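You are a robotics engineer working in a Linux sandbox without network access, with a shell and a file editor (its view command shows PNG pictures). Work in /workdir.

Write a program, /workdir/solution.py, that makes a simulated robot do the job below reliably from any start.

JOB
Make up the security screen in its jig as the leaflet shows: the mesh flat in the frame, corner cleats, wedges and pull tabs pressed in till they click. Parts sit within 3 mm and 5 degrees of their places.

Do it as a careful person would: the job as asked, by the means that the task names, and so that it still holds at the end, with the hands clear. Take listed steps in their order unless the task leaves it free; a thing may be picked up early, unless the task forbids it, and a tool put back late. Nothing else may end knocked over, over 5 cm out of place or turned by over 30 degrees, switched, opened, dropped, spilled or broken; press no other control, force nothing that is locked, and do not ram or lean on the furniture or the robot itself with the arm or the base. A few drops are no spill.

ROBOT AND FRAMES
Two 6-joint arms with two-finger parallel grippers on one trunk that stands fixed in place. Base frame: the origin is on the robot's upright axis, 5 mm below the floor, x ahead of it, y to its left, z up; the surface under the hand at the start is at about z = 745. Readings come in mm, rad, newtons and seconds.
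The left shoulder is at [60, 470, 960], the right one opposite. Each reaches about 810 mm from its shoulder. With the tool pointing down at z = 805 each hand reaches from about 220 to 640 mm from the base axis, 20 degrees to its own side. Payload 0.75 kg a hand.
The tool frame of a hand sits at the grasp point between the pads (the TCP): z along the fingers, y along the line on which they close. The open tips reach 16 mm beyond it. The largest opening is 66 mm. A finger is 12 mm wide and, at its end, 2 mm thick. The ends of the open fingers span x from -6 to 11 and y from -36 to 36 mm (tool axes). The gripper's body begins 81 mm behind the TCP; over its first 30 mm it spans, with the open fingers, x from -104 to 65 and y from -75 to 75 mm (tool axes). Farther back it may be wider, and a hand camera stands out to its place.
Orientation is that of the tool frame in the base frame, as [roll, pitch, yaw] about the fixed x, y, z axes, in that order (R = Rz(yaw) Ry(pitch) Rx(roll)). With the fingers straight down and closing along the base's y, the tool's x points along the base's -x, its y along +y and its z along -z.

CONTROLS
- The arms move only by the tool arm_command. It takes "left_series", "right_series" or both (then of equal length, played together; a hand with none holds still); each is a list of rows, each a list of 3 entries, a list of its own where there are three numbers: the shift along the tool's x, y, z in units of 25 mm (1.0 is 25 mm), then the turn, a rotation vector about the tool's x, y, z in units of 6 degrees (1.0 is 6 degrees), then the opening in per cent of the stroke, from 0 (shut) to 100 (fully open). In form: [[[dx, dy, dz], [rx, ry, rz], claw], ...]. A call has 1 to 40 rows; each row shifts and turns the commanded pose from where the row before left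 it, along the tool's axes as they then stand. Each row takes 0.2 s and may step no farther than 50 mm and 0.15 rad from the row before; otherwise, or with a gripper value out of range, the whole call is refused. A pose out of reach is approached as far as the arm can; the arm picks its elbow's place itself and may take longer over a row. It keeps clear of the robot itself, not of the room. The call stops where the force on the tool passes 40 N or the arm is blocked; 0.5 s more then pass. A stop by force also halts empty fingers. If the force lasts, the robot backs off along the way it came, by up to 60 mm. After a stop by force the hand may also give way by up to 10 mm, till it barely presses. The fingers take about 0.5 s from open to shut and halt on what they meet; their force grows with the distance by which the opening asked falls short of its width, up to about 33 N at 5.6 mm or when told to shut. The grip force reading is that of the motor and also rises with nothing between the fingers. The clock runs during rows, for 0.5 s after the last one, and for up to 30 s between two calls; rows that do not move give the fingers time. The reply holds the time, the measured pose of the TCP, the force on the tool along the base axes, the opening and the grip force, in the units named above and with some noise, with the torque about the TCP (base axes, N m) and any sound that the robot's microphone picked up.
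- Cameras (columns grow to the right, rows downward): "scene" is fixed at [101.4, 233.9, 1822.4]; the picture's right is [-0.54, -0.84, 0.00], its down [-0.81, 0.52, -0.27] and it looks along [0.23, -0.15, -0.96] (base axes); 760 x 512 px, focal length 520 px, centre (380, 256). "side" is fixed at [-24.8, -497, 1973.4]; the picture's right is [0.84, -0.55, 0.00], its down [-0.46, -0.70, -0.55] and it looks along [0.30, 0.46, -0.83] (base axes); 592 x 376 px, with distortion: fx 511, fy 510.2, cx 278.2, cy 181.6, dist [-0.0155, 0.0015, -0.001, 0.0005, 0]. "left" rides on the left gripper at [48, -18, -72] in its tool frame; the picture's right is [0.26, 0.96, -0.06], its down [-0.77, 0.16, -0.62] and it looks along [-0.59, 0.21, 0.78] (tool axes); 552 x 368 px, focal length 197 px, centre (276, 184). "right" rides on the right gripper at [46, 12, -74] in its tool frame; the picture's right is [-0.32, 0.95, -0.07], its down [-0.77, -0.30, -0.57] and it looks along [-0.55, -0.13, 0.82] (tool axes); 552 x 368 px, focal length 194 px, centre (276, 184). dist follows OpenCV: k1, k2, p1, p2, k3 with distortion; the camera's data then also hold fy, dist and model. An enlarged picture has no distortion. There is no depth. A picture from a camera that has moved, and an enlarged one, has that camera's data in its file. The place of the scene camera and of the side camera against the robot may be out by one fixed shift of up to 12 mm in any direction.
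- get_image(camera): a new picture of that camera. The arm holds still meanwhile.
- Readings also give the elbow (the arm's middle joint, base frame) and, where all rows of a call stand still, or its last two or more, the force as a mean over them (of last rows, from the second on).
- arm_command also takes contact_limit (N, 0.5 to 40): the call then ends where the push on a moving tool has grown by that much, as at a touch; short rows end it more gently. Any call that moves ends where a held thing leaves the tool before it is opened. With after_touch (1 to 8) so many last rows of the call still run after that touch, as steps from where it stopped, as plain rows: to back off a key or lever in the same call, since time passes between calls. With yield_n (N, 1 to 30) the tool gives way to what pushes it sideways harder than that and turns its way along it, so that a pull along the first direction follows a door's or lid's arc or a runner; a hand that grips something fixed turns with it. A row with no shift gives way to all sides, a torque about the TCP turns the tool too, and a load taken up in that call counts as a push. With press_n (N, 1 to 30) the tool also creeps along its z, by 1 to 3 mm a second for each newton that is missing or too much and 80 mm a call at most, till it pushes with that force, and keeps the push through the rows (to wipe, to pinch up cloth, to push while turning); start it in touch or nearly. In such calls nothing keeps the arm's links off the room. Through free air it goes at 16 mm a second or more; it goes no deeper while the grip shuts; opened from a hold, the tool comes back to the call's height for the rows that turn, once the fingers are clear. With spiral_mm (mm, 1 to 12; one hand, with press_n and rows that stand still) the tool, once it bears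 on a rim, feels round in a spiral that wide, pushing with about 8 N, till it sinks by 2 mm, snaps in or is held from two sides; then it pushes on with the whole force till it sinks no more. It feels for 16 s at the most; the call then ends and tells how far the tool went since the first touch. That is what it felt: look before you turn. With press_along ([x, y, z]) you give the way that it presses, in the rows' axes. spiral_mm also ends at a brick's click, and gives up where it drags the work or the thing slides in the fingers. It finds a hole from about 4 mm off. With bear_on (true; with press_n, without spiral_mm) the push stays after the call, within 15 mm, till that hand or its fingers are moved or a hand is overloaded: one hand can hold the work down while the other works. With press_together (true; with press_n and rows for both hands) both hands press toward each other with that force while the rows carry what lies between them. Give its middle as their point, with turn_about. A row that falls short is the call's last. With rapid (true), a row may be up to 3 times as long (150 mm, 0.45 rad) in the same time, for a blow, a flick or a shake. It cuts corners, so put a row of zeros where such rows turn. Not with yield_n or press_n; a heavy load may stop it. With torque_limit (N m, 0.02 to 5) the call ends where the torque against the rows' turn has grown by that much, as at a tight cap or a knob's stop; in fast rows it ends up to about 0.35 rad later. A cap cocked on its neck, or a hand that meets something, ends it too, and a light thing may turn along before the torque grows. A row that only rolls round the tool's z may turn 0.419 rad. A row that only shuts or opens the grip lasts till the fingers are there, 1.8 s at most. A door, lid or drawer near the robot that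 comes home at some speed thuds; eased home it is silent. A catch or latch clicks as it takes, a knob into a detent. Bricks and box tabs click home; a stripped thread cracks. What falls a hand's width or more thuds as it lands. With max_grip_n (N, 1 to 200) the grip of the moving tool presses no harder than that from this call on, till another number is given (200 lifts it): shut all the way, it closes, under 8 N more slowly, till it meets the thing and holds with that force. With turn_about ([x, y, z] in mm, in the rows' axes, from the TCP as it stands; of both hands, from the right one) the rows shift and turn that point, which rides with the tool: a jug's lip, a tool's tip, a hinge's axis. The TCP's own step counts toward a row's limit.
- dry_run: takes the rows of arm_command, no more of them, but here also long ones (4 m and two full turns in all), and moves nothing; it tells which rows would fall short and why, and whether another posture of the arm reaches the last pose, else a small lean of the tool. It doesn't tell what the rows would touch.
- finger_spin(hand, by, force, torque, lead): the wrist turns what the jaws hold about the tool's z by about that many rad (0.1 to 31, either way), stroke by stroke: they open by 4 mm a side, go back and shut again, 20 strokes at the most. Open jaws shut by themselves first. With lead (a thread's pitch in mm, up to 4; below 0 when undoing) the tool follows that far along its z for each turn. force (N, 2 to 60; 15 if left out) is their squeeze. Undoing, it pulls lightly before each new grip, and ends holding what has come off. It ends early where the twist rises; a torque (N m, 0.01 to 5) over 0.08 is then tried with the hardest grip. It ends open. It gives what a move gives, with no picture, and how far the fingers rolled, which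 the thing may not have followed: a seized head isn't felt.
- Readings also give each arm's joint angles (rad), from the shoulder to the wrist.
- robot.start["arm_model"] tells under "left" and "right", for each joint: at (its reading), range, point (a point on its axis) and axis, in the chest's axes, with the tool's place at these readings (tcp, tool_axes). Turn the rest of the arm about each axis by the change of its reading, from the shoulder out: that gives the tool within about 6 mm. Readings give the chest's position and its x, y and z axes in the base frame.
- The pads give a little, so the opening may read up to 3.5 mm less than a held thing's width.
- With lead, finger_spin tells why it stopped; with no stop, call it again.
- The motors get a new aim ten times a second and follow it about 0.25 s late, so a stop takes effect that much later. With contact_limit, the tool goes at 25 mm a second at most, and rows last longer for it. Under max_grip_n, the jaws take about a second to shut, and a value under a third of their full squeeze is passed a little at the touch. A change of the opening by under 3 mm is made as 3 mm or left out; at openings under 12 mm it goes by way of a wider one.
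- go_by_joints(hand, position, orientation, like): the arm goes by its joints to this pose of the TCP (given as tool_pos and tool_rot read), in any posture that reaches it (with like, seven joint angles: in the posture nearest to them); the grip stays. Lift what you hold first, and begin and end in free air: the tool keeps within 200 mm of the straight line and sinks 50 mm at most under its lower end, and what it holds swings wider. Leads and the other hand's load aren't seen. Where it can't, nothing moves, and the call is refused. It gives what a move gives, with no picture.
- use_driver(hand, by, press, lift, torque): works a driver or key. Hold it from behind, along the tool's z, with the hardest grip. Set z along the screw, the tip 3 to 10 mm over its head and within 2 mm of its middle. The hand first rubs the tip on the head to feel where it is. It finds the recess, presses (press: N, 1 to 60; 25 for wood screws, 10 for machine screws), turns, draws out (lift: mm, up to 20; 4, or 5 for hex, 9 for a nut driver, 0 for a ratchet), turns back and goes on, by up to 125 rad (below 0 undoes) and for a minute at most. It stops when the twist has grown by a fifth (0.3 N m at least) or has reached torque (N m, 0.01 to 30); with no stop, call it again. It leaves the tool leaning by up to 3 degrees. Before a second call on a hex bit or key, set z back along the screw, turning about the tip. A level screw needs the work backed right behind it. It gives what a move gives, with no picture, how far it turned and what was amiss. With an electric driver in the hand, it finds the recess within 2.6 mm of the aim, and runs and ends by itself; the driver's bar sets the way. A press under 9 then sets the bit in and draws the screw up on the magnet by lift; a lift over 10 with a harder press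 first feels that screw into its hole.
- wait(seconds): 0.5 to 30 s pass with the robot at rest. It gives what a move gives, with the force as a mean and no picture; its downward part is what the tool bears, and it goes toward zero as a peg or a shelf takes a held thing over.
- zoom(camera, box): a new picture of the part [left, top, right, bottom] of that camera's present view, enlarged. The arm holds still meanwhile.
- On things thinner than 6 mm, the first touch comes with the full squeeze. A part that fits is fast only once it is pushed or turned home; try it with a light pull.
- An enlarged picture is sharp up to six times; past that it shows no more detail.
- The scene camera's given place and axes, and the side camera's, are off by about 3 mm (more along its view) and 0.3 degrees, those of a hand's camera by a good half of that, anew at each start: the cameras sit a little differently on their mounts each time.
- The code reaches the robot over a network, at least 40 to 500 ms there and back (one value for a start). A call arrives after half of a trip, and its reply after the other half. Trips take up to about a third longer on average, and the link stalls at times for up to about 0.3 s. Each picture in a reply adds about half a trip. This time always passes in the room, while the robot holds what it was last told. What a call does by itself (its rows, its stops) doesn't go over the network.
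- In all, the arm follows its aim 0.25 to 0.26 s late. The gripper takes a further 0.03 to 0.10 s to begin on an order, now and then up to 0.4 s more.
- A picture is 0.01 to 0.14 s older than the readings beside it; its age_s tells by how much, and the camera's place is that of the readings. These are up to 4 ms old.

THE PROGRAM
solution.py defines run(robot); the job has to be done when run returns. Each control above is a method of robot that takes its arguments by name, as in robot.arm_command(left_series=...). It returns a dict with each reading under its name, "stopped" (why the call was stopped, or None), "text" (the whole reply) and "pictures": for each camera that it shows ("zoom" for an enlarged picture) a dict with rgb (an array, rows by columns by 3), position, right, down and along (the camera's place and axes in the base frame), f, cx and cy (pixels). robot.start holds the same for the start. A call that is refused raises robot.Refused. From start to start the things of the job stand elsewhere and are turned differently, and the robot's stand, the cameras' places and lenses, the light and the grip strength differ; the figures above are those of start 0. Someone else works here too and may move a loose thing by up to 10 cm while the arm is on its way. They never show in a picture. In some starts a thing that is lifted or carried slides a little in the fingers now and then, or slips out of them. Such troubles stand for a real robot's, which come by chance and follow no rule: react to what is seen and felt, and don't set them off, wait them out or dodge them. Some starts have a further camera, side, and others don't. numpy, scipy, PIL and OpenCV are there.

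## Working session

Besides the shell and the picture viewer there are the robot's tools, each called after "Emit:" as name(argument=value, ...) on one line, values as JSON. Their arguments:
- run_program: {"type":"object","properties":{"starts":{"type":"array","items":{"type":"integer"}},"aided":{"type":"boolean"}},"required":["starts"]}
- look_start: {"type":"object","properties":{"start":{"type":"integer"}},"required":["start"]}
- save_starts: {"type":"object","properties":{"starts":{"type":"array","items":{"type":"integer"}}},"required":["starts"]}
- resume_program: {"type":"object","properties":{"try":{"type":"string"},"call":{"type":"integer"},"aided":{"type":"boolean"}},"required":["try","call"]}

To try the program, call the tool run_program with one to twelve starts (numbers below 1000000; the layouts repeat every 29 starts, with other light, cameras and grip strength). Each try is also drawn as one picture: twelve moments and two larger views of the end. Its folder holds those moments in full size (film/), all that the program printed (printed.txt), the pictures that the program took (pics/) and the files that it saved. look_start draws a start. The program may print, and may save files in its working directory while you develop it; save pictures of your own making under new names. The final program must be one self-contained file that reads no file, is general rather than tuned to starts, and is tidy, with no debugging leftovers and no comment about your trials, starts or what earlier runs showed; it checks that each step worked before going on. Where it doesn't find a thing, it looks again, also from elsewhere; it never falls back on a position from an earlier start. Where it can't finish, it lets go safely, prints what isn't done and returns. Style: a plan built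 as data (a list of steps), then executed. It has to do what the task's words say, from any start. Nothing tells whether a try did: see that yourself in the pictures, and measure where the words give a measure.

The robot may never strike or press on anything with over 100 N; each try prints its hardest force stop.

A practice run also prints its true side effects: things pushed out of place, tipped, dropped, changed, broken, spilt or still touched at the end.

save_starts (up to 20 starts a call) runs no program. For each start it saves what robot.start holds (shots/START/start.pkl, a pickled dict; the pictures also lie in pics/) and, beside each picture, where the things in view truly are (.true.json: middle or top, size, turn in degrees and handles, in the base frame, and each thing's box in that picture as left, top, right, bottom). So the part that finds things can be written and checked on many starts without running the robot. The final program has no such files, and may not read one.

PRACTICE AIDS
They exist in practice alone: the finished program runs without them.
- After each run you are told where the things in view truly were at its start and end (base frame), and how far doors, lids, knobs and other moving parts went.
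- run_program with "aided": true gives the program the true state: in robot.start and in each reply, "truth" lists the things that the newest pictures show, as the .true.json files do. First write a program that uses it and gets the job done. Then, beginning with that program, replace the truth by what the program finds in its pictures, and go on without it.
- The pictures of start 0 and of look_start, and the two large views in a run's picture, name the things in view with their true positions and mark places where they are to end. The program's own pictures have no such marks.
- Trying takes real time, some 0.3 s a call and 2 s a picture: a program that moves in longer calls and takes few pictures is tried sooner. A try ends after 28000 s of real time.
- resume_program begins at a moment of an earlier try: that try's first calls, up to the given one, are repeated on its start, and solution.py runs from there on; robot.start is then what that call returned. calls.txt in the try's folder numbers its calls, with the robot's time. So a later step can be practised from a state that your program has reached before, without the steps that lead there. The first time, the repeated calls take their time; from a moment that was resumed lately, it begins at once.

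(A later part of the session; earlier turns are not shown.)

```bash
cd /workdir && cat src/h_work.py
```

```text
# ---------------------------------------------------------------- the work

PADS = np.array([(x, y, 15.0) for x in (-25, 30) for y in (-15, 15)])
MOST_ROUNDS, MOST_KNOCKS, MOST_SEARCHES = 20, 5, 4
LIGHT_PUSH, FIRM_PUSH = 6.0, 30.0
NUDGES = [shift((k > 1) * 1.2 * turn(k * 137.5 * DEG * Z)[:3, 0]) for k in range(10)]


def nearest_alike(thing, seat):
    return min(alike(thing.kind, seat), key=lambda pose: stride(pose, thing.pose))


def misfit(thing, seat):
    """How far the thing's corners are from their places at most: sideways, and in height."""
    gaps = apart(thing.pose, nearest_alike(thing, seat), thing.kind.shape.corners)
    return gaps[:2].max(), gaps[2]


class Fitter:
    """Carries out the steps of the plan with whichever arm suits."""

    def __init__(self, robot):
        self.bench, self.arms = Bench(robot), [Arm(robot, side) for side in SHOULDERS]
        self.parked, self.calibrated = set(), set()
        self.step = self.move = self.nudges = None
        self.shunned, self.drifts, self.searched = [], {}, False
        self.margins = itertools.cycle((0, 7, -7))  # Jagged edges can look like wires, but not at every enlargement.

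    # ---- getting about

    def park(self, arm):
        if arm not in self.parked:
            way = np.sign(SHOULDERS[arm.side][1])
            pose = shift(190, way * 660, 1030) @ turn(way * 0.9 * Z) @ DOWN
            arm.anchor()
            arm.follow(*route(arm, pose, self.bench.bodies(arm.load)))
            self.parked.add(arm)

    def clear_view(self):
        for arm in self.arms:
            self.park(arm)

    def travel(self, arm, pose):
        for other in self.arms:
            if other is not arm:
                self.park(other)
        arm.adrift |= arm in self.parked  # A stop of the other arm resets this one's command as well.
        self.parked.discard(arm)
        arm.arrive(pose, route(arm, pose, self.bench.bodies(arm.load)))

    def nearest_arm(self, point):
        return min(self.arms, key=lambda arm: np.linalg.norm(point - SHOULDERS[arm.side]) + 60 * (arm in self.parked))

    # ---- looking

    def survey(self, anew):
        self.clear_view()
        if 'jig' not in self.bench.fixtures:
            self.bench.find_jig()
        self.bench.survey(self.step.kind, anew)

    def surroundings(self, arm, *but):
        if arm.load:
            arm.load.pose = arm.pose @ arm.load_in_tool
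        return [arm.fingers, *self.bench.bodies(*but)]

    def look(self, arm):
        """A picture from the hand, placed by the jig and the parts that are known to sit in it."""
        view, bench = arm.picture(), self.bench
        if np.linalg.norm((arm.pose - bench.jig)[:2, 3]) < 240:
            seated = [thing for thing in bench.things if thing.seated and thing.kind.name != 'mesh']
            landmarks = [bench.fixtures['jig'], *(thing.body for thing in seated)]
            others = [body for body in self.surroundings(arm, *seated) if body is not landmarks[0]]
            arm.calibration.learn(view, arm.camera, arm.pose[:3, 3], landmarks, others, least=0.4)
        return view

    def calibrate(self, arm):
        """Looks at the jig in several postures of the wrist."""
        if arm in self.calibrated:
            return
        x, y = self.bench.jig[:2, 3] - SHOULDERS[arm.side][:2]
        toward = shift(*SHOULDERS[arm.side][:2], self.bench.jig[2, 3]) @ turn(np.arctan2(y, x) * Z)
        near = min(np.hypot(x, y) - 60, 540)
        arm.opening = Arm.STROKE
        postures = ((-60, 0, 110, 20, 0, 0), (0, 50, 85, 25, 15, 60), (-20, -50, 80, 5, -15, -60),
                    (20, 0, 75, 30, -15, 10), (0, 0, 75, 0, 10, 120))
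        for out, aside, up, lean, roll, spin in postures:
            self.travel(arm, toward @ shift(near + out, aside, up) @ turn(DEG * np.array([roll, -lean, 0]))
                        @ turn(spin * DEG * Z) @ DOWN)
            arm.learn_fingers(self.look(arm))
        self.calibrated.add(arm)

    def refind(self, arm, thing):
        """Finds a loose thing with the hand's camera; on the dark frame, only few of its edges show."""
        view = self.bench.prepared(self.look(arm), thing.kind, thing.middle)
        least = (0.18 if self.bench.on_jig(thing.middle) else 0.35) * 0.75 ** self.bench.times_lost(thing)
        seek = functools.partial(arm.calibration.learn, view, arm.camera, thing.middle, [thing.body],
                                 self.surroundings(arm, thing))
        widely = thing.doubt + doubt_of((4, 4, 5), (6, 3, 3), turn(heading(thing.pose) * Z))
        found = seek(thing.doubt, least) or seek(widely, least + 0.12)
        if not found or np.linalg.norm(apply(found.motion, thing.middle) - thing.middle) > 22:
            raise Lost(thing, 'is not where it was')
        thing.pose, thing.merit = found.motion @ thing.pose, max(thing.merit, 2 * found.share)
        if np.linalg.norm(rotvec(found.motion)) > 20 * DEG:
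            raise Trouble(f'the {thing.kind.name} lies otherwise than it seemed to')

    def inspect(self, arm, thing):
        """Goes to look at a thing from above."""
        self.calibrate(arm)
        arm.opening = Arm.STROKE
        self.travel(arm, viewpoint(arm, thing.middle, 60))
        self.refind(arm, thing)

    def search(self, kind):
        """The loose parts of a kind; unless the scene camera has made sure of one, the hands look for it."""
        bench = self.bench
        enough, self.searched = 0 if self.searched else SURE, True
        spots = [thing.middle for thing in bench.loose(kind.name) + bench.lost[-1:] + bench.of_kind('board')]
        spots += [bench.jig[:3, 3]] + [(x, y) for y in (500, 300, 100, -100, -300, -480) for x in (330, 540)]
        for x, y, *_ in spots:
            if any(thing.merit >= enough for thing in bench.loose(kind.name)):
                break
            point = np.array([x, y, TABLE_HEIGHT])
            arm = self.nearest_arm(point)
            if hand_fits(viewpoint(arm, point, 140), 0, bench.bodies()):
                self.calibrate(arm)
                arm.opening = 0
                self.travel(arm, viewpoint(arm, point, 140))
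                bench.find(Plan(self.look(arm), bench.beyond_table), kind.name)
        if not bench.loose(kind.name):
            bench.vain_searches[kind.name] += 1
            raise Trouble(f'no {kind.name} is to be found')
        return bench.loose(kind.name)

    def watch_load(self, arm, play=1.0, roll=0.4):
        """Finds where the load sits in the fingers: about where it did, or slid some way along the pads."""
        view, thing = self.look(arm), arm.load
        sights = [(view, self.surroundings(arm, thing))]
        little = doubt_of(play * np.array([0.3, 0.1, 0.3]), (roll, 0.5 * play, 0.15 * play), arm.pose)
        guesses = [(thing.pose, little, 7), (thing.pose, little + doubt_of((4, 0, 3), (1, 8, 0), arm.pose), 0)]
        thing.pose = best_guess(sights, thing.kind.shape, apply(arm.pose, TIP - 4 * Z), guesses)[0]
        arm.load_in_tool = inv(arm.pose) @ thing.pose

    def review(self, arm, thing, seat):
        """Takes a part to be in its seat, unless the picture speaks against that; tells whether the part shows."""
        guesses = [(nearest_alike(thing, seat), doubt_of(0.7, (0.5, 0.2, 0.2), seat), 11),
                   (thing.pose, doubt_of(2.0, (2.5, 1.5, 1.5), seat), 0)]
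        sights = [(self.look(arm), self.surroundings(arm, thing))]
        pose, share = best_guess(sights, thing.kind.shape, thing.middle, guesses)
        thing.pose = pose if share > 0.35 else guesses[0][0]
        return share > 0.35

    def watch_sheet(self, thing):
        self.clear_view()
        pose = self.bench.mesh_on_frame(next(self.margins))
        if pose is None:
            raise Lost(thing, 'is not to be seen on the frame')
        thing.pose = pose

    # ---- handling

    def pick(self, move):
        _, arm, thing, grip, *_ = move
        self.calibrate(arm)
        arm.opening, up = grip.opening, along_pads(thing.pose @ grip.pose)
        scoop = 4 * (Z - up[2] * up)  # Of a rolled hand, the lower finger is to touch first.
        self.travel(arm, shift((grip.depth + 28) * up) @ thing.pose @ grip.pose)
        for _ in range(2):
            self.refind(arm, thing)
            arm.settle(shift((grip.depth + 5) * up + scoop) @ thing.pose @ grip.pose, PADS, (1.2, 1.2, 2.0))
        arm.sink((arm.tip - scoop - apply(thing.pose @ grip.pose, TIP))[2] + grip.dig, up)
        arm.grip(0)
        if not -3.5 < arm.width - grip.width < 2:
            self.shunned.append(grip.pose)
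            raise Lost(thing, 'was missed by the fingers')
        offset = twist_between(inv(grip.pose), inv(arm.pose) @ thing.pose, TIP) * (1, 0, 1, 1, 1, 0)
        arm.lift(thing, twisted(inv(grip.pose), offset, TIP), arm.width)
        # Once lifted, a part turns flat to the pads, except for a wedge that they hold across its corners.
        side = max(np.vstack([arm.load_in_tool[:3, :3].T * way for way in SIDES]), key=lambda axis: axis[1])
        wedged = 'wedge' in thing.kind.name and arm.width > grip.width - 0.35
        if side[1] > 0.9 and (not wedged or self.bench.in_board(thing.kind, thing.pose)):
            arm.load_in_tool, side, wedged = turn(np.cross(side, Y), TIP - 3 * Z) @ arm.load_in_tool, Y, False
        self.watch_load(arm, 4.0, 1 + 20 * abs(side[2]))
        if wedged and move.manner == 'seat' and len(self.shunned) < 4:
            raise Trouble(f'the {thing.kind.name} sits askew in the fingers')

    def bring(self, move, height, slack=1.0):
        """Holds the load at this height exactly above its goal."""
        _, arm, thing, *_ = move
        self.travel(arm, shift((height + 18) * Z) @ attitude(move) @ inv(arm.load_in_tool))
        self.watch_load(arm)
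        for attempt in range(8):
            place, tolerance = shift(height * Z) @ attitude(move), slack * 1.12 ** attempt * np.array([0.5, 0.5, 1.4])
            arm.settle(place @ inv(arm.load_in_tool), apply(arm.load_in_tool, thing.kind.shape.corners), tolerance)
            self.watch_load(arm)
            if (apart(thing.pose, place, thing.kind.shape.corners) < 1.5 * tolerance).all():
                return
        raise Trouble(f'the {thing.kind.name} does not come to rest above its place')

    def lower(self, move, beyond=0.0):
        """Lowers the load till it is at its goal where the fingers hold it."""
        arm = move.arm
        arm.sink((arm.tip - apply(move.goal @ inv(arm.load_in_tool), TIP))[2] + beyond)

    def enter(self, move, nudge):
        """Lowers the load into the mouth of its seat, allowing for how the arm has drifted in doing so before."""
        arm, entry = move.arm, self.step.entry
        aimed = move._replace(goal=shift(-self.drifts[arm]) @ move.goal @ nudge @ shift(entry))
        self.bring(aimed, self.step.height)
        above = arm.tip
        self.lower(aimed)
        self.drifts[arm] = 0.3 * self.drifts[arm] + np.clip(arm.tip - above, -3, 3) * (0.6, 0.6, 0)
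        if any(entry):
            arm.drag(attitude(move) @ nudge @ inv(arm.load_in_tool), LIGHT_PUSH)

    def push_in(self, move):
        """Presses the load into its seat, firmly only if it has entered; tells whether it is in."""
        _, arm, thing, grip, goal, _ = move
        for force in (LIGHT_PUSH, FIRM_PUSH):
            arm.press(force)
            thing.clicked = self.step.clicks and arm.clicks > 0
            if thing.clicked:
                return True
            self.watch_load(arm, 2.0, 2.0)
            seen = max((thing.middle - apply(goal, thing.kind.shape.middle))[2], misfit(thing, goal)[1] - 3.5)
            height = min(seen, (arm.tip - apply(goal @ grip.pose, TIP))[2] + 4.5)
            if height > 6.6 or not self.step.clicks:
                break
        return height < 4.5

    def set_down(self, move):
        _, arm, thing, _, goal, _ = move
        shape = thing.kind.shape
        self.bring(move, 6.0, 3.0)
        self.lower(move, 0.8)
        arm.release()
        face = min(thing.kind.faces, key=lambda face: np.linalg.norm((face - goal)[2, :3]))
        floor = corners_of(Body(shape, goal))[:, 2].min()
        thing.pose = lying(shape, face, *thing.middle[:2], heading(thing.pose), floor)
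        thing.doubt = doubt_of((2.5, 2.5, 0.7), (2, 1, 3), turn(heading(thing.pose) * Z))

    def touch(self, arm, thing, grip):
        """Sets the fingertips down at the thing; gives how much higher than planned they come to rest."""
        self.calibrate(arm)
        arm.opening, pose = grip.opening, thing.pose @ grip.pose
        self.travel(arm, shift((grip.depth + 25) * Z) @ pose)
        self.look(arm)
        arm.settle(shift((grip.depth + 8) * Z) @ pose, PADS, (1.2, 1.2, 2.0))
        arm.sink((arm.tip - apply(pose, TIP))[2] + grip.dig)
        return (arm.tip - apply(pose, TIP))[2]

    def look_anew_for(self, thing):
        self.bench.things.remove(thing)
        self.survey(anew=False)

    # ---- the manners of a move

    def relay(self, move):
        self.pick(move)
        self.set_down(move)

    def tumble(self, move):
        """Sets a wedge down on an edge and tips it over onto its next face."""
        _, arm, thing, _, goal, _ = move
        self.pick(move)
        self.bring(move, 6.0, 3.0)
        self.lower(move, 0.8)
        arm.load = None
        arm.grip(arm.width + 3.5)
        arm.glide(22 * np.cross(Z, goal[:3, 0]), 3.0)
        arm.release()
        self.look_anew_for(thing)

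    def rescue(self, move):
        """Takes a part as it happens to lie, and lays it where it is plain to see."""
        _, arm, thing, grip, goal, _ = move
        seen = copy.copy(thing)
        if not self.bench.on_jig(thing.middle):
            with contextlib.suppress(Trouble):
                self.inspect(arm, seen)
        thing.pose = shift(seen.middle - thing.middle) @ thing.pose
        self.touch(arm, thing, grip)
        arm.grip(0)
        if arm.width < 4:
            raise Lost(thing, 'was missed by the fingers')
        arm.lift(thing, inv(arm.pose) @ thing.pose, 7.0)
        self.travel(arm, shift(22 * Z) @ goal @ grip.pose)
        self.lower(move)
        arm.grip(grip.opening)
        arm.release()
        self.look_anew_for(thing)

    def haul(self, move):
        _, arm, thing, grip, goal, _ = move
        self.touch(arm, thing, grip)
        start = arm.pose
        arm.drag(goal @ inv(thing.pose) @ start, LIGHT_PUSH)
        twist = twist_between(start, arm.pose, apply(start, TIP)) * (1, 1, 0, 0, 0, 1)
        thing.pose, way = twisted(thing.pose, twist, apply(start, TIP)), np.linalg.norm(twist[:3])
        thing.doubt = doubt_of((1.5 + way / 8, 1.5 + way / 8, 0.7), (1, 1, 1 + way / 12))
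        arm.rise()

    def seat(self, move):
        _, arm, thing, _, goal, _ = move
        self.pick(move)
        arm.clicks = 0
        for nudge in itertools.islice(self.nudges, 5):
            self.enter(move, nudge)
            if self.push_in(move):
                break
            arm.glide(15 * Z)
        else:
            raise Trouble(f'the {thing.kind.name} does not go in')
        arm.release()
        thing.doubt = doubt_of(1.5, (2, 1.5, 1.5), thing.pose)
        if not (thing.clicked or self.review(arm, thing, goal) or self.step.clicks):
            raise Lost(thing, 'is not where it was put')

    def spread(self, move):
        """Takes the mesh by its faces and lays it on the frame, far edge first."""
        _, arm, thing, grip, goal, _ = move
        self.inspect(arm, thing)
        thing.doubt, arm.opening = doubt_of(1.0, 0.7), grip.opening
        outside, under, *tilting = sheet_path(thing.body, grip, False)
        self.travel(arm, outside)
        arm.settle(outside, PADS, (2.0, 2.0, 2.0))
        self.look(arm)
        arm.glide((under - arm.pose)[:3, 3])
        in_tool = inv(grip.pose) @ shift((apply(under, TIP) - arm.tip) * (1, 1, 0) @ thing.pose[:3, :3])
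        arm.grip(GAPES[0])
        arm.sweep(tilting, GAPES[1:])
        arm.grip(0)
        arm.lift(thing, in_tool, grip.width)
        self.look(arm)
        outside, *tilting = sheet_path(Body(thing.kind.shape, goal), grip._replace(pose=inv(arm.load_in_tool)), True)
        self.travel(arm, shift(25 * Z) @ tilting[-1])
        self.look(arm)
        arm.settle(shift(15 * Z) @ tilting[-1], apply(arm.load_in_tool, thing.kind.shape.corners), (1.5, 1.5, 3.0))
        arm.glide((tilting[-1] - arm.pose)[2, 3] * Z)
        arm.load = None
        arm.grip(GAPES[-1])
        arm.sweep(tilting[-2::-1], GAPES[-2::-1])
        self.look(arm)
        arm.glide((outside - tilting[0])[:3, 3])
        arm.glide(30 * Z, 9.0)
        thing.pose, thing.doubt = shift(1.3 * Z) @ goal, doubt_of((5, 5, 1), (1, 1, 3))

    # ---- finishing a part that has been put in

    def press_home(self, thing, seat):
        """Presses on the part where it stands highest, till it sits; tells whether it does."""
        spots = top_spots(thing.kind)
        for attempt in range(4):
            aside, high = misfit(thing, seat)
            heard = any(arm.clicks for arm in self.arms)
            if thing.clicked or aside < 2.5 and high < 2.5 and (heard or not self.step.clicks):
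                return True
            if attempt == 3 or aside > 4 or high > 6:
                break
            weighted = [(*spot, cost - apply(thing.pose, spot)[2] / 2) for *spot, cost in spots]
            hold = next(holds(self.arms, [thing.pose], touches(weighted), self.bench.bodies(thing)), None)
            if not hold:
                break
            self.touch(hold.arm, thing, hold.grip)
            thing.clicked = hold.arm.press(FIRM_PUSH + 3 * attempt if self.step.clicks else 2 * LIGHT_PUSH)
            pressed = apply(hold.grip.pose, TIP)
            felt = (hold.arm.tip - apply(seat, pressed))[2] > -4
            hold.arm.rise()
            spots = [(*spot, cost + 3 * (np.linalg.norm(spot - pressed) < 10)) for *spot, cost in spots]
            if not (thing.clicked or self.review(hold.arm, thing, seat) or felt):
                raise Lost(thing, 'is not where it was put')
        return False

    def ease_in(self, thing, seat):
        """Slides the mesh on the frame till it drops into its recess; tells whether it has."""
        if not self.bench.on_jig(thing.middle):
            return False
        fits = 0
        for _ in range(8):
            # A mesh that is caught on the rim by a hair seems to fit, too; a further push takes it in.
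            # One that stays a single wire out however it is pushed has had its wires miscounted.
            self.watch_sheet(thing)
            goal = nearest_alike(thing, seat)
            aside = misfit(thing, goal)[0]
            fits = fits + 1 if aside < 1.4 else (fits + 0.35) * (aside < 1.4 + WIRE_PITCH)
            if fits >= 2:
                return True
            way = np.clip((inv(thing.pose) @ goal)[:3, 3], -0.5, 0.5) * (2, 2, 0)
            spots = [(*spot, cost - spot @ way / 60) for *spot, cost in top_spots(thing.kind)]
            hold = next(holds(self.arms, [thing.pose], touches(spots, 45), self.bench.bodies(thing)), None)
            if not hold:
                break
            twist = twist_between(thing.pose, goal @ shift(1.5 * way)) * (1, 1, 0, 0, 0, 1)
            self.haul(Move(0, hold.arm, thing, hold.grip, twisted(thing.pose, twist), 'haul'))
        raise Trouble('the mesh does not drop into its recess')

    # ---- the steps

    def advance(self):
        """Does the next thing that the step needs; tells whether the step is done."""
        bench, step = self.bench, self.step
        seat = bench.jig @ shift((bench.scale - 1) * step.place[:3, 3]) @ step.place
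        things = self.search(bench.kinds[step.kind])
        things = [thing for thing in things if bench.on_jig(thing.middle)] or things
        things = [thing for thing in things if thing.merit >= SURE] or things
        for thing in things:
            if step.finish(self, thing, seat):
                thing.pose, thing.seated = nearest_alike(thing, seat), True
                return True
        self.move = step.choose(bench, self.arms, things, seat, self.shunned)
        if not self.move:
            self.inspect(self.nearest_arm(things[0].middle), things[0])
            raise Trouble(f'no hand can take the {step.kind} as it lies')
        if self.move.manner == 'haul':
            self.inspect(self.move.arm, self.move.thing)
        getattr(self, self.move.manner)(self.move)
        return False

    def free_hands(self):
        """Lays down what the hands hold, and lifts them clear."""
        for arm in set(self.arms) - self.parked:
            with contextlib.suppress(Trouble):
                if arm.load:
                    arm.glide(20 * Z)
                    self.set_down(put_aside(self.bench, self.move))
            if arm.load:
                corners = corners_of(Body(arm.load.kind.shape, arm.pose @ arm.load_in_tool))
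                arm.sink(max((corners[:, 2] - self.bench.floor_under(corners, arm.load)).min(), 1))
                self.bench.lose(arm.load)
            arm.release()

    def carry_out(self, step):
        """Works at the step till it has been checked as done; after trouble, it begins again with a new look."""
        self.step, self.move, self.shunned, self.nudges = step, None, [], itertools.cycle(NUDGES)
        self.drifts, self.searched, troubled = dict.fromkeys(self.arms, np.zeros(3)), False, False
        for arm in self.arms:
            arm.clicks = arm.knocks = 0
        for rounds in range(MOST_ROUNDS):
            try:
                if troubled:
                    self.free_hands()
                if troubled or not rounds:
                    self.survey(anew=not rounds)
                troubled = False
                if self.advance():
                    return
            except Trouble as trouble:
                print(f'{step.title}: {trouble}')
                troubled = True
                if isinstance(trouble, Lost):
                    self.bench.lose(trouble.thing)
                if self.move:
                    self.shunned.append(self.move.grip.pose)
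            if sum(arm.knocks for arm in self.arms) >= MOST_KNOCKS:
                raise Trouble('the arms keep meeting something')
            if self.bench.vain_searches[step.kind] >= MOST_SEARCHES:
                break
        raise Trouble('it has not worked after many attempts')


# ---------------------------------------------------------------- the plan

# place: in the jig's frame; entry: the offset from it at which the part is lowered, from this height, to be slid home.
Step = namedtuple('Step', 'title kind place clicks choose finish height entry',
                  defaults=(False, part_move, Fitter.press_home, 13.0, (0, 0, 0)))
NEAR, RIGHT, FAR, LEFT = range(4)


def frame_side(side, inward=0.0, up=0.0, along=0.0):
    """A pose on one side of the frame, in the jig's frame."""
    half, reach = (FRAME_LONG, FRAME_SHORT)[::SIDES[side % 2]]
    return turn(side * np.pi / 2 * Z) @ shift(along * half, inward - reach, up)


PLAN = [
    Step('far long bar', 'long bar', frame_side(FAR)),
    Step('near long bar', 'long bar', frame_side(NEAR)),
    Step('left short bar', 'short bar', frame_side(LEFT), entry=(0, -4, 6)),
    Step('right short bar', 'short bar', frame_side(RIGHT), entry=(0, -4, 6)),
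    Step('far left cleat', 'cleat', frame_side(LEFT, 0, 6.2, -1), clicks=True),
    Step('far right cleat', 'cleat', frame_side(FAR, 0, 6.2, -1), clicks=True),
    Step('near right cleat', 'cleat', frame_side(RIGHT, 0, 6.2, -1), clicks=True),
    Step('near left cleat', 'cleat', frame_side(NEAR, 0, 6.2, -1), clicks=True),
    Step('mesh', 'mesh', shift(BAR_LEDGE * Z), choose=sheet_move, finish=Fitter.ease_in),
    Step('far long wedge', 'long wedge', frame_side(FAR, 24.1, 7), clicks=True),
    Step('near long wedge', 'long wedge', frame_side(NEAR, 24.1, 7), clicks=True),
    Step('right short wedge', 'short wedge', frame_side(RIGHT, 24.1, 7), clicks=True),
    Step('left short wedge', 'short wedge', frame_side(LEFT, 24.1, 7), clicks=True),
    Step('left pull tab', 'tab', frame_side(LEFT, 8.6, 6.2), clicks=True, height=20.0),
    Step('right pull tab', 'tab', frame_side(RIGHT, 8.6, 6.2), clicks=True, height=20.0),
]


def run(robot):
    fitter, done = Fitter(robot), 0
    try:
        for step in PLAN:
            fitter.carry_out(step)
            done += 1
    except (Trouble, robot.Refused) as trouble:
        print(f'Giving up: {trouble}.')
    with contextlib.suppress(Trouble, robot.Refused):
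        fitter.free_hands()
        fitter.clear_view()
    print('Not done: ' + ', '.join(step.title for step in PLAN[done:]) if PLAN[done:] else 'The screen is made up.')
```

```bash
cd /workdir && cat src/f_arm.py; cat tools/low.py; cat dev/dbg.py dev/x6.py dev/rec.py
```

```text
# ---------------------------------------------------------------- moving an arm

def stride(first, second):
    """The length of a step between two tool poses; a turn counts like the arc of a 330 mm lever."""
    twist = twist_between(first, second)
    return max(np.linalg.norm(twist[:3]), 330 * np.linalg.norm(twist[3:]))


def along_pads(pose):
    """The steepest way up that keeps the pads of a tool in this pose in their planes."""
    return unit(Z - pose[2, 1] * pose[:3, 1])


class Arm:
    """One arm with its gripper and camera.  Poses are the tool's true ones, on the scene camera's map.

    Friction makes each joint trail its command by a lag that depends on the way it last moved; the lags are
    learnt as the arm goes and added to the commands.  The joints are springs, so a force is a further offset.
    """
    STROKE, READING_SIGNS = 65.9, {'left': (-1, 1, 1, -1, 1, -1), 'right': 1}
    FAST, BRISK, SLOW = 36.0, 15.0, 5.0
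    HOOK = np.array([14, 26, 24, 24, 24, 26]) / 1000
    LAG_LIMIT = np.array([25, 55, 55, 60, 45, 35]) / 1000
    STIFFNESS = np.array([100, 260, 200, 25, 100, 18]) * 1000.0

    def __init__(self, robot, side):
        self.robot, self.side = robot, side
        self.joints = self.width = self.force = None
        self.clicks, self.knocks, self.adrift = 0, 0, True
        self.note(robot.start)
        self.aim, self.opening = chain(side, self.joints)[0], self.STROKE
        self.calibration = Calibration(side, inv(self.aim) @ View(robot.start['pictures'][side]).told)
        self.lags = np.array([[-5, -30, -13, -2, -3, -5], [5, -5, -2, 2, 3, 5]]) / 1000
        self.ways = np.zeros(6)
        self.load = self.load_in_tool = self.load_width = None

    def note(self, reply):
        """Takes in the readings; gives the reason if the robot stopped."""
        pose = shift(reply[f'{self.side}_tool_pos'])
        pose[:3, :3] = Rotation.from_euler('xyz', reply[f'{self.side}_tool_rot']).as_matrix()
        self.joints, self.width = joints_of(self.side, pose), reply[f'{self.side}_grip_width']
        self.force = reply[f'{self.side}_force']
        self.clicks += bool(re.search('heard.*(snap|click)', reply['text']))
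        self.adrift |= 'out of reach' in reply['text']
        return reply['stopped']

    @property
    def pose(self):
        return self.calibration.tool(self.joints)

    @property
    def tip(self):
        return apply(self.pose, TIP)

    @property
    def fingers(self):
        return Body(finger_shape(round(2 * self.width) / 2), self.pose)

    def joints_for(self, pose):
        return np.clip(self.calibration.joints(pose), JOINT_LOW, JOINT_HIGH)

    def give(self, force):
        """The offsets of the joints' commands that make the fingertips push with this force."""
        pose, rates = chain(self.side, self.joints)
        return rates.T @ np.r_[force, np.cross(pose[:3, :3] @ TIP, force)] / self.STIFFNESS

    def lose_aim(self):
        self.aim, self.adrift = chain(self.side, self.joints + self.lags.mean(0))[0], True

    def anchor(self):
        """Restates the commanded pose, which a stop leaves unknown.  The tool has to be in free air."""
        if self.adrift:
            self.lose_aim()
            angles = Rotation.from_matrix(self.aim[:3, :3]).as_euler('xyz')
            posture = np.insert(self.joints * self.READING_SIGNS[self.side], 2, 0)
            with contextlib.suppress(self.robot.Refused):
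                self.adrift = bool(self.note(self.robot.go_by_joints(
                    hand=self.side, position=self.aim[:3, 3].tolist(), orientation=angles.tolist(), like=posture.tolist())))

    def send(self, aims, touching=False):
        """Commands these poses in turn; tells whether all went through.  Only an intended touch may stop them."""
        rows, claw = [], float(np.clip(100 * self.opening / self.STROKE, 0, 100))
        for aim in aims:
            count = int(stride(self.aim, aim) / 48) + 1
            for step in [twist_between(self.aim, aim) / count] * count:
                row, self.aim = inv(self.aim) @ twisted(self.aim, step), twisted(self.aim, step)
                rows.append([(row[:3, 3] / 25).tolist(), (rotvec(row) / (6 * DEG)).tolist(), claw])
        for first in range(0, len(rows), 40):
            stop = self.note(self.robot.arm_command(**{f'{self.side}_series': rows[first:first + 40]})) or ''
            if stop:
                self.lose_aim()
            if self.load and ('left the tool' in stop or self.width < max(self.load_width - 4, 0.3)):
                thing, self.load = self.load, None
                raise Lost(thing, 'slipped out of the fingers')
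            if stop and not touching and 'left the tool' not in stop:
                self.knocks += 1
                raise Trouble(f'the {self.side} arm was {stop.split(";")[0]}')
            if stop:
                return False
        return True

    def follow(self, *legs, force=np.zeros(3), touching=False):
        """Goes straight in joint space along legs of (joints, mm a row)."""
        start, aims, give = self.joints, [], self.give(force)
        for end, pace in legs:
            poses = [chain(self.side, joints)[0] for joints in np.linspace(start, end, 5)]
            count = max(1, round(4 * max(map(stride, poses, poses[1:])) / pace))
            for joints in np.linspace(start, end, count + 1)[1:]:
                self.ways = np.clip(self.ways + (end - start) / count / 0.0015, -1, 1)
                lag = self.lags.mean(0) + self.ways * (self.lags[1] - self.lags[0]) / 2
                aims.append(chain(self.side, joints + lag + give)[0])
            start = end
        return self.send(aims, touching)

    def arrive(self, pose, legs=()):
        """Comes down on the pose through free air with every joint on the move, and learns the lags from it."""
        goal = self.joints_for(pose)
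        back = self.joints_for(shift(14 * Z) @ pose) - goal
        rising = (back < 0.004).astype(int)
        hook = goal + (1 - 2 * rising) * np.maximum(np.abs(back), self.HOOK)
        self.anchor()
        self.follow(*legs, (hook, self.BRISK), (hook, self.BRISK), (goal, 9.0))
        miss = goal - self.joints
        if np.abs(miss).max() > 0.08 or self.force[2] > 11:
            self.knocks, self.adrift = self.knocks + 1, True
            raise Trouble(f'the {self.side} arm did not get where it was sent')
        if not self.adrift:
            change = np.clip(miss, -0.015, 0.015) * np.where(rising == [[0], [1]], 0.6, 0.2)
            self.lags = np.clip(self.lags + change, -self.LAG_LIMIT, self.LAG_LIMIT)
            self.adrift = (np.abs(self.lags) == self.LAG_LIMIT).any()

    def settle(self, pose, points, tolerance):
        """Repeats the arrival until these points of the tool frame lie within the tolerance, which widens."""
        if stride(self.calibration.tool(self.joints_for(pose)), pose) > 8:
            raise Trouble(f'the {self.side} arm does not reach that far')
        for attempt in range(16):
            if (apart(self.pose, pose, points) < np.multiply(tolerance, 1.14 ** attempt)).all():
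                return
            self.arrive(pose)
        raise Trouble(f'the {self.side} arm does not come to rest where it should')

    def glide(self, step, pace=SLOW):
        """Shifts the tool in a straight line; it may touch things on the way."""
        count = int(np.linalg.norm(step) / 25) + 1
        legs = [(self.joints_for(shift(step * (k + 1) / count) @ self.pose), pace) for k in range(count)]
        return self.follow(*legs, touching=True)

    def rise(self):
        self.glide(32 * along_pads(self.pose), 8.0)

    def sink(self, depth, up=Z):
        """Lowers the fingertips by this much, or till they bear lightly on something."""
        height = self.tip[2] - depth
        going = self.glide(-depth * up / up[2])
        for _ in range(2):
            if going and self.tip[2] > height + 1.0:
                going = self.send([shift(max(height - self.tip[2], -2.5) * Z) @ self.aim], touching=True)

    def press(self, most):
        """Bears down ever harder, up to about this force or till something clicks, and lets off again."""
        start, give, clicks, tip = joints_of(self.side, self.aim), self.give(-Z), self.clicks, self.tip
        for force in np.linspace(0, most, int(np.ceil(most / 6)) + 1)[1:]:
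            if not self.send([chain(self.side, start + (force - less) * give)[0] for less in (2.5, 0)], touching=True):
                return self.clicks > clicks
            if self.clicks > clicks or np.linalg.norm(self.tip - tip) > 9:
                break
        self.send([chain(self.side, start + share * force * give)[0] for share in (0.6, 0.3, 0)], touching=True)
        return self.clicks > clicks

    def drag(self, pose, load):
        """Takes the tool to the pose with the fingertips bearing on something, pulling as much as friction asks."""
        goal, pull = apply(pose, TIP), np.zeros(3)
        way = unit((goal - self.tip) * (1, 1, 0))
        for _ in range(10 + int(np.linalg.norm(goal - self.tip) / 8)):
            tip, left = self.tip, twist_between(self.pose, pose, self.tip) * (1, 1, 0, 1, 1, 1)
            step = left * min(1, 15 / max(np.linalg.norm(left[:3]), 1))
            joints = self.joints_for(twisted(self.pose, step, tip))
            if not self.follow((joints, self.SLOW), force=pull - load * Z, touching=True):
                return
            short = (tip + step[:3] - self.tip) * (1, 1, 0)
            pull += unit(short) * min(0.5 + 0.2 * np.linalg.norm(short), 1.5)
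            if (goal - self.tip) @ way < 0.4 or np.linalg.norm(pull) > 1.3 * load or abs(goal - self.tip)[2] > 9:
                break
        self.follow((self.joints, self.SLOW), force=-load * Z, touching=True)

    def grip(self, opening):
        self.opening = opening
        self.send([self.aim] * 2)

    def lift(self, thing, in_tool, width):
        self.load, self.load_in_tool, self.load_width = thing, in_tool, width
        thing.merit, thing.unclear = max(thing.merit, SURE), False
        self.glide(35 * Z, 9.0)

    def release(self):
        """Eases off, opens the fingers and lifts them clear."""
        if self.load:
            self.load.pose, self.load = self.pose @ self.load_in_tool, None
        self.opening = max(self.width + 8, 21 * (self.width > 3))
        self.follow(*[(self.joints, self.SLOW)] * 2, touching=True)
        self.rise()

    def sweep(self, poses, openings):
        for pose, self.opening in zip(poses, openings):
            self.follow((self.joints_for(pose), 9.0))

    def picture(self):
        view = View(self.robot.get_image(camera=self.side)['pictures'][self.side])
        self.joints = joints_of(self.side, view.told @ inv(self.calibration.mount))
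        view.pose = self.camera(self.calibration.values)
        self.calibration.wander(self.pose[:3, 3])
        return view

    def camera(self, values):
        return self.calibration.camera(self.joints, values)

    def learn_fingers(self, view):
        """Finds the camera's place on the gripper from how it sees the fingers."""
        tips, roots = (Body(finger_shape(self.width, FINGER_SECTIONS[k:k + 2]), np.eye(4)) for k in (0, 1))
        self.calibration.learn(view, self.calibration.camera_in_tool, TIP, [tips], [roots], doubt_of(0.5, 0.2))


import pickle,sys,glob,re
for r in sorted(glob.glob('/workdir/runs/%s_start*'%sys.argv[1]),key=lambda s:int(s.split('start')[-1])):
    out=''; n=0
    for l in pickle.load(open(r+'/log.pkl','rb')):
        if l[0]=='call': n=l[1]
        if l[0]!='note': continue
        t=l[1].split()
        if t[0]=='STEP': out+=' %s@%d:'%(t[1],n)
        elif t[0]=='lower':
            v=[float(x) for x in re.findall(r'-?[\d.]+',l[1])]; out+='v' if v[2]<4.5 else '(%.0f,%.0f,%.0f)'%tuple(v[:3])
        elif t[0]=='press' and (t[2]=='True' or float(t[1])>7): out+='*' if t[2]=='True' else 'o'
        elif t[0]=='!' and t[1] in('seat','relay','tumble','rescue','haul','spread','inspect','watch_sheet'): out+='!'+('S' if 'slipped' in l[1] else 'M' if 'missed' in l[1] else 'L' if 'where it was' in l[1] and 'sent' not in l[1] else 'K' if 'stopped' in l[1] or 'sent' in l[1] else '')
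        else: out+={'pick':'p','tumble':'T','rescue':'R','relay':'_','haul':'~','touch':'t'}.get(t[0],'')
    print(r.split('start')[-1]+':',out[:int(sys.argv[2]) if len(sys.argv)>2 else 420].replace('-0,','0,').replace('t~','~'),n)
import pickle,os
np.set_printoptions(linewidth=200,suppress=True,precision=1)
def note(*a): LOG.append(('note',' '.join(str(x) for x in a)))
def tw(a,b,about=None):
    t=twist_between(a,b,about); return np.r_[t[:3],t[3:]/DEG]
_arr=Arm.arrive
def arrive(s,pose,*a,**k):
    _arr(s,pose,*a,**k); LOG.append(('move','arrive %s lag %s'%(tw(pose,s.pose),((joints_of(s.side,s.aim)-s.joints)*1000).round().astype(int))))
Arm.arrive=arrive
_gl=Arm.glide
def glide(s,step,*a,**k):
    p=shift(step)@s.pose; r=_gl(s,step,*a,**k); LOG.append(('move','glide %s err %s'%(step,tw(p,s.pose)))); return r
Arm.glide=glide
def save_state(f):
    b=f.bench
    A=[({k:v for k,v in vars(a).items() if k not in('robot','calibration','load')},vars(a.calibration),a in f.parked,a in f.calibrated) for a in f.arms]
    T=[{**vars(t),'kind':t.kind.name} for t in b.things]
    LOG.append(('state',pickle.dumps((A,T,(b.footprints,np.packbits(b.beyond_table),b.earlier.tones.astype('f2')),b.scale,{k:v.pose for k,v in b.fixtures.items()}))))
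def load_state(f,blob):
    A,T,fp,s,F=pickle.loads(blob)
    b=f.bench
    if isinstance(fp,tuple):
        fp,bt,tn=fp; b.beyond_table=np.unpackbits(bt).reshape(Plan.SIZE)>0; b.earlier=Plan.__new__(Plan); b.earlier.tones=tn.astype('f4')
    b.footprints=fp; b.scale=s; b.kinds=part_kinds(s)
    b.fixtures.update({k:Body({'jig':Shape(jig_solids(),s),'leaflet':Shape(leaflet_solids()),'rest':Shape(rest_solids())}[k],v) for k,v in F.items() if k in('jig','leaflet','rest')})
    b.things=[]
    for d in T:
        t=Thing(None,None,None); vars(t).update(d); t.kind=b.kinds[t.kind]; b.things.append(t)
    for a,(v,c,p,k) in zip(f.arms,A):
        vars(a).update(v); vars(a.calibration).update(c)
        if p: f.parked.add(a)
        if k: f.calibrated.add(a)
RESUME=[]; LAST=99
_co=Fitter.carry_out; _init=Fitter.__init__
def init(f,robot):
    _init(f,robot); f.skip=0
    if robot.start['time']>1:
        for run_ in RESUME:
            t=None
            for l in pickle.load(open('/workdir/runs/%s/log.pkl'%run_,'rb')):
                if l[0]=='call' and isinstance(l[4],dict): t,n=l[4].get('time'),l[1]
                if l[0]=='state' and t and abs(t-robot.start['time'])<.15 and not f.skip: load_state(f,l[1]); f.skip=sum(t.seated for t in f.bench.things); robot.n=n
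        assert f.skip,'no state'
def carry_out(f,step):
    k=[s.title for s in PLAN].index(step.title)
    if k<f.skip or k>LAST: return
    note('STEP',k,step.title); _co(f,step); save_state(f)
Fitter.carry_out=carry_out; Fitter.__init__=init
def logged(cls,name,fmt):
    old=getattr(cls,name)
    def new(s,*a,**k):
        try: r=old(s,*a,**k)
        except Trouble as e: note('  !',name,e); raise
        note('  ',name,fmt(s,r,*a)); return r
    setattr(cls,name,new)
def seat_of(f): return f.bench.jig@shift((f.bench.scale-1)*f.step.place[:3,3])@f.step.place
def off(f,t):
    g=nearest_alike(t,seat_of(f)); return tw(np.eye(4),inv(g)@t.pose,t.kind.shape.middle)
def gtxt(m): return '%s cost %.1f at %s z %s'%(m.arm.side,m.cost,apply(m.grip.pose,TIP),np.degrees(np.arcsin(m.grip.pose[:2,2])).round())
for n in ('seat','spread'): logged(Fitter,n,lambda f,r,m:'%s off %s click %s'%(gtxt(m),off(f,m.thing),m.thing.clicked))
for n in ('relay','haul','tumble','rescue'): logged(Fitter,n,lambda f,r,m:'%s to %s'%(gtxt(m),m.thing.middle))
logged(Fitter,'pick',lambda f,r,m:'w %.1f in hand %s'%(m.arm.width,tw(np.eye(4),m.grip.pose@m.arm.load_in_tool,apply(m.grip.pose,TIP))))
logged(Fitter,'touch',lambda f,r,*a:'%.1f'%r)
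logged(Fitter,'lower',lambda f,r,m,*a:'%s'%tw(np.eye(4),inv(m.goal)@m.arm.pose@m.arm.load_in_tool,m.thing.kind.shape.middle))
logged(Fitter,'inspect',lambda f,r,a,t:'%s'%off(f,t))
logged(Fitter,'watch_sheet',lambda f,r,t:'%s %s'%(off(f,t),np.array(misfit(t,seat_of(f)))))
logged(Fitter,'survey',lambda f,r,*a:' '.join('%s%.1f%s%s'%(''.join(w[0] for w in t.kind.name.split())+'?'*bool(t.unclear),t.merit,t.middle.round().astype(int),'' if t.pose[2,2]>.95 else '/%d'%np.degrees(np.arccos(t.pose[2,2]))) for t in f.bench.things if not t.seated and t.kind.name==f.step.kind))
logged(Arm,'press',lambda a,r,F:'%s %s'%(F,r))
def true_of(t):
    for l in LOG[::-1]:
        if l[0]=='call' and isinstance(l[4],dict) and l[4].get('pictures'):
            T=[(np.linalg.norm(np.array(x['centre'])-t.middle),k,x) for k,x in enumerate(l[4].get('truth',[])) if t.kind.name.split()[-1] in x['name'] and 'board' not in x['name'] and 'rest' not in x['name']]
            if not T: return ''
            x=min(T)[2]; return 'TRUE d%s tilt %d vs %.0f'%((np.array(x['centre'])-t.middle).round().astype(int),x['tilt'],np.degrees(np.arccos(min(1,t.pose[2,2]))))
logged(Fitter,'watch_load',lambda f,r,a,*x:true_of(a.load))
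logged(Fitter,'review',lambda f,r,a,t,s:'%s %s %s'%(r,off(f,t),true_of(t)))
_co2=Fitter.carry_out
def carry_out2(f,step):
    try: _co2(f,step)
    except Trouble as e:
        if 'bar' in step.kind: raise
        print('FAILED',step.title,e); f.free_hands(); f.bench.vain_searches.clear()
        if sum(a.knocks for a in f.arms)>=MOST_KNOCKS: raise
Fitter.carry_out=carry_out2; MOST_ROUNDS=11; MOST_SEARCHES=1
import pickle,traceback,time
CAP=1250
_run=run; _match=match; LOG=[]
SHAPES={}; LASTPIC=[0]; _vi=View.__init__; _wo=View.woven
def vinit(s,*a,**k): _vi(s,*a,**k); s.n=LASTPIC[0]; s.wov=None
def woven(s,*a): v=_wo(s,*a); v.wov=a; return v
View.__init__=vinit; View.woven=woven; _si=Shape.__init__
def sinit(s,solids,scale=1.0): _si(s,solids,scale); s.key=len(SHAPES); SHAPES[s.key]=([tuple(x) for x in solids],scale)
Shape.__init__=sinit; LOG.append(('shapes',SHAPES))
def match(sights,bodies,pivot,doubt):
    m=_match(sights,bodies,pivot,doubt); t=twist_between(np.eye(4),m.motion,pivot); B=lambda bs:[(b.shape.key,b.pose.astype('f4')) for b in bs]
    who=[f.name for f in traceback.extract_stack()[:-1] if f.name not in('new','<genexpr>')]
    LOG.append(('match','.'.join(who[-2:]),m.share,m.count,t,([(v.n,v.wov,v.pose.copy(),B(o)) for v,o in sights],B(bodies),np.array(pivot),doubt.copy()),m.score)); return m
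class Rec:
    def __init__(s,r): s.r=r; s.start=r.start; s.Refused=r.Refused; s.n=0; LOG.append(('start',s.strip(r.start)))
    def strip(s,r):
        d=dict(r)
        if d.get('pictures'): d['pictures']={k:{a:(cv2.imencode('.png',np.asarray(b))[1] if a=='rgb' else b) for a,b in p.items()} for k,p in d['pictures'].items()}
        return d
    def __getattr__(s,name):
        def call(**k):
            if s.n>CAP: raise SystemExit('call cap')
            s.n+=1; LASTPIC[0]=s.n; who=[f.name for f in traceback.extract_stack()[-10:-1]]
            try: r=getattr(s.r,name)(**k)
            except s.r.Refused as e: LOG.append(('call',s.n,name,k,str(e),who)); raise
            LOG.append(('call',s.n,name,k,s.strip(r),who)); return r
        return call
def run(robot):
    try: _run(Rec(robot))
    except Exception: print('CRASH',traceback.format_exc(limit=-2)[-420:])
    finally: pickle.dump(LOG,open('log.pkl','wb'))

_print=print
def print(*a):
    LOG.append(('note','PRINT '+' '.join(map(str,a))))
    if re.match('CRASH|FAILED|Giving|Not done|The screen',str(a[0])): _print(*a)
```

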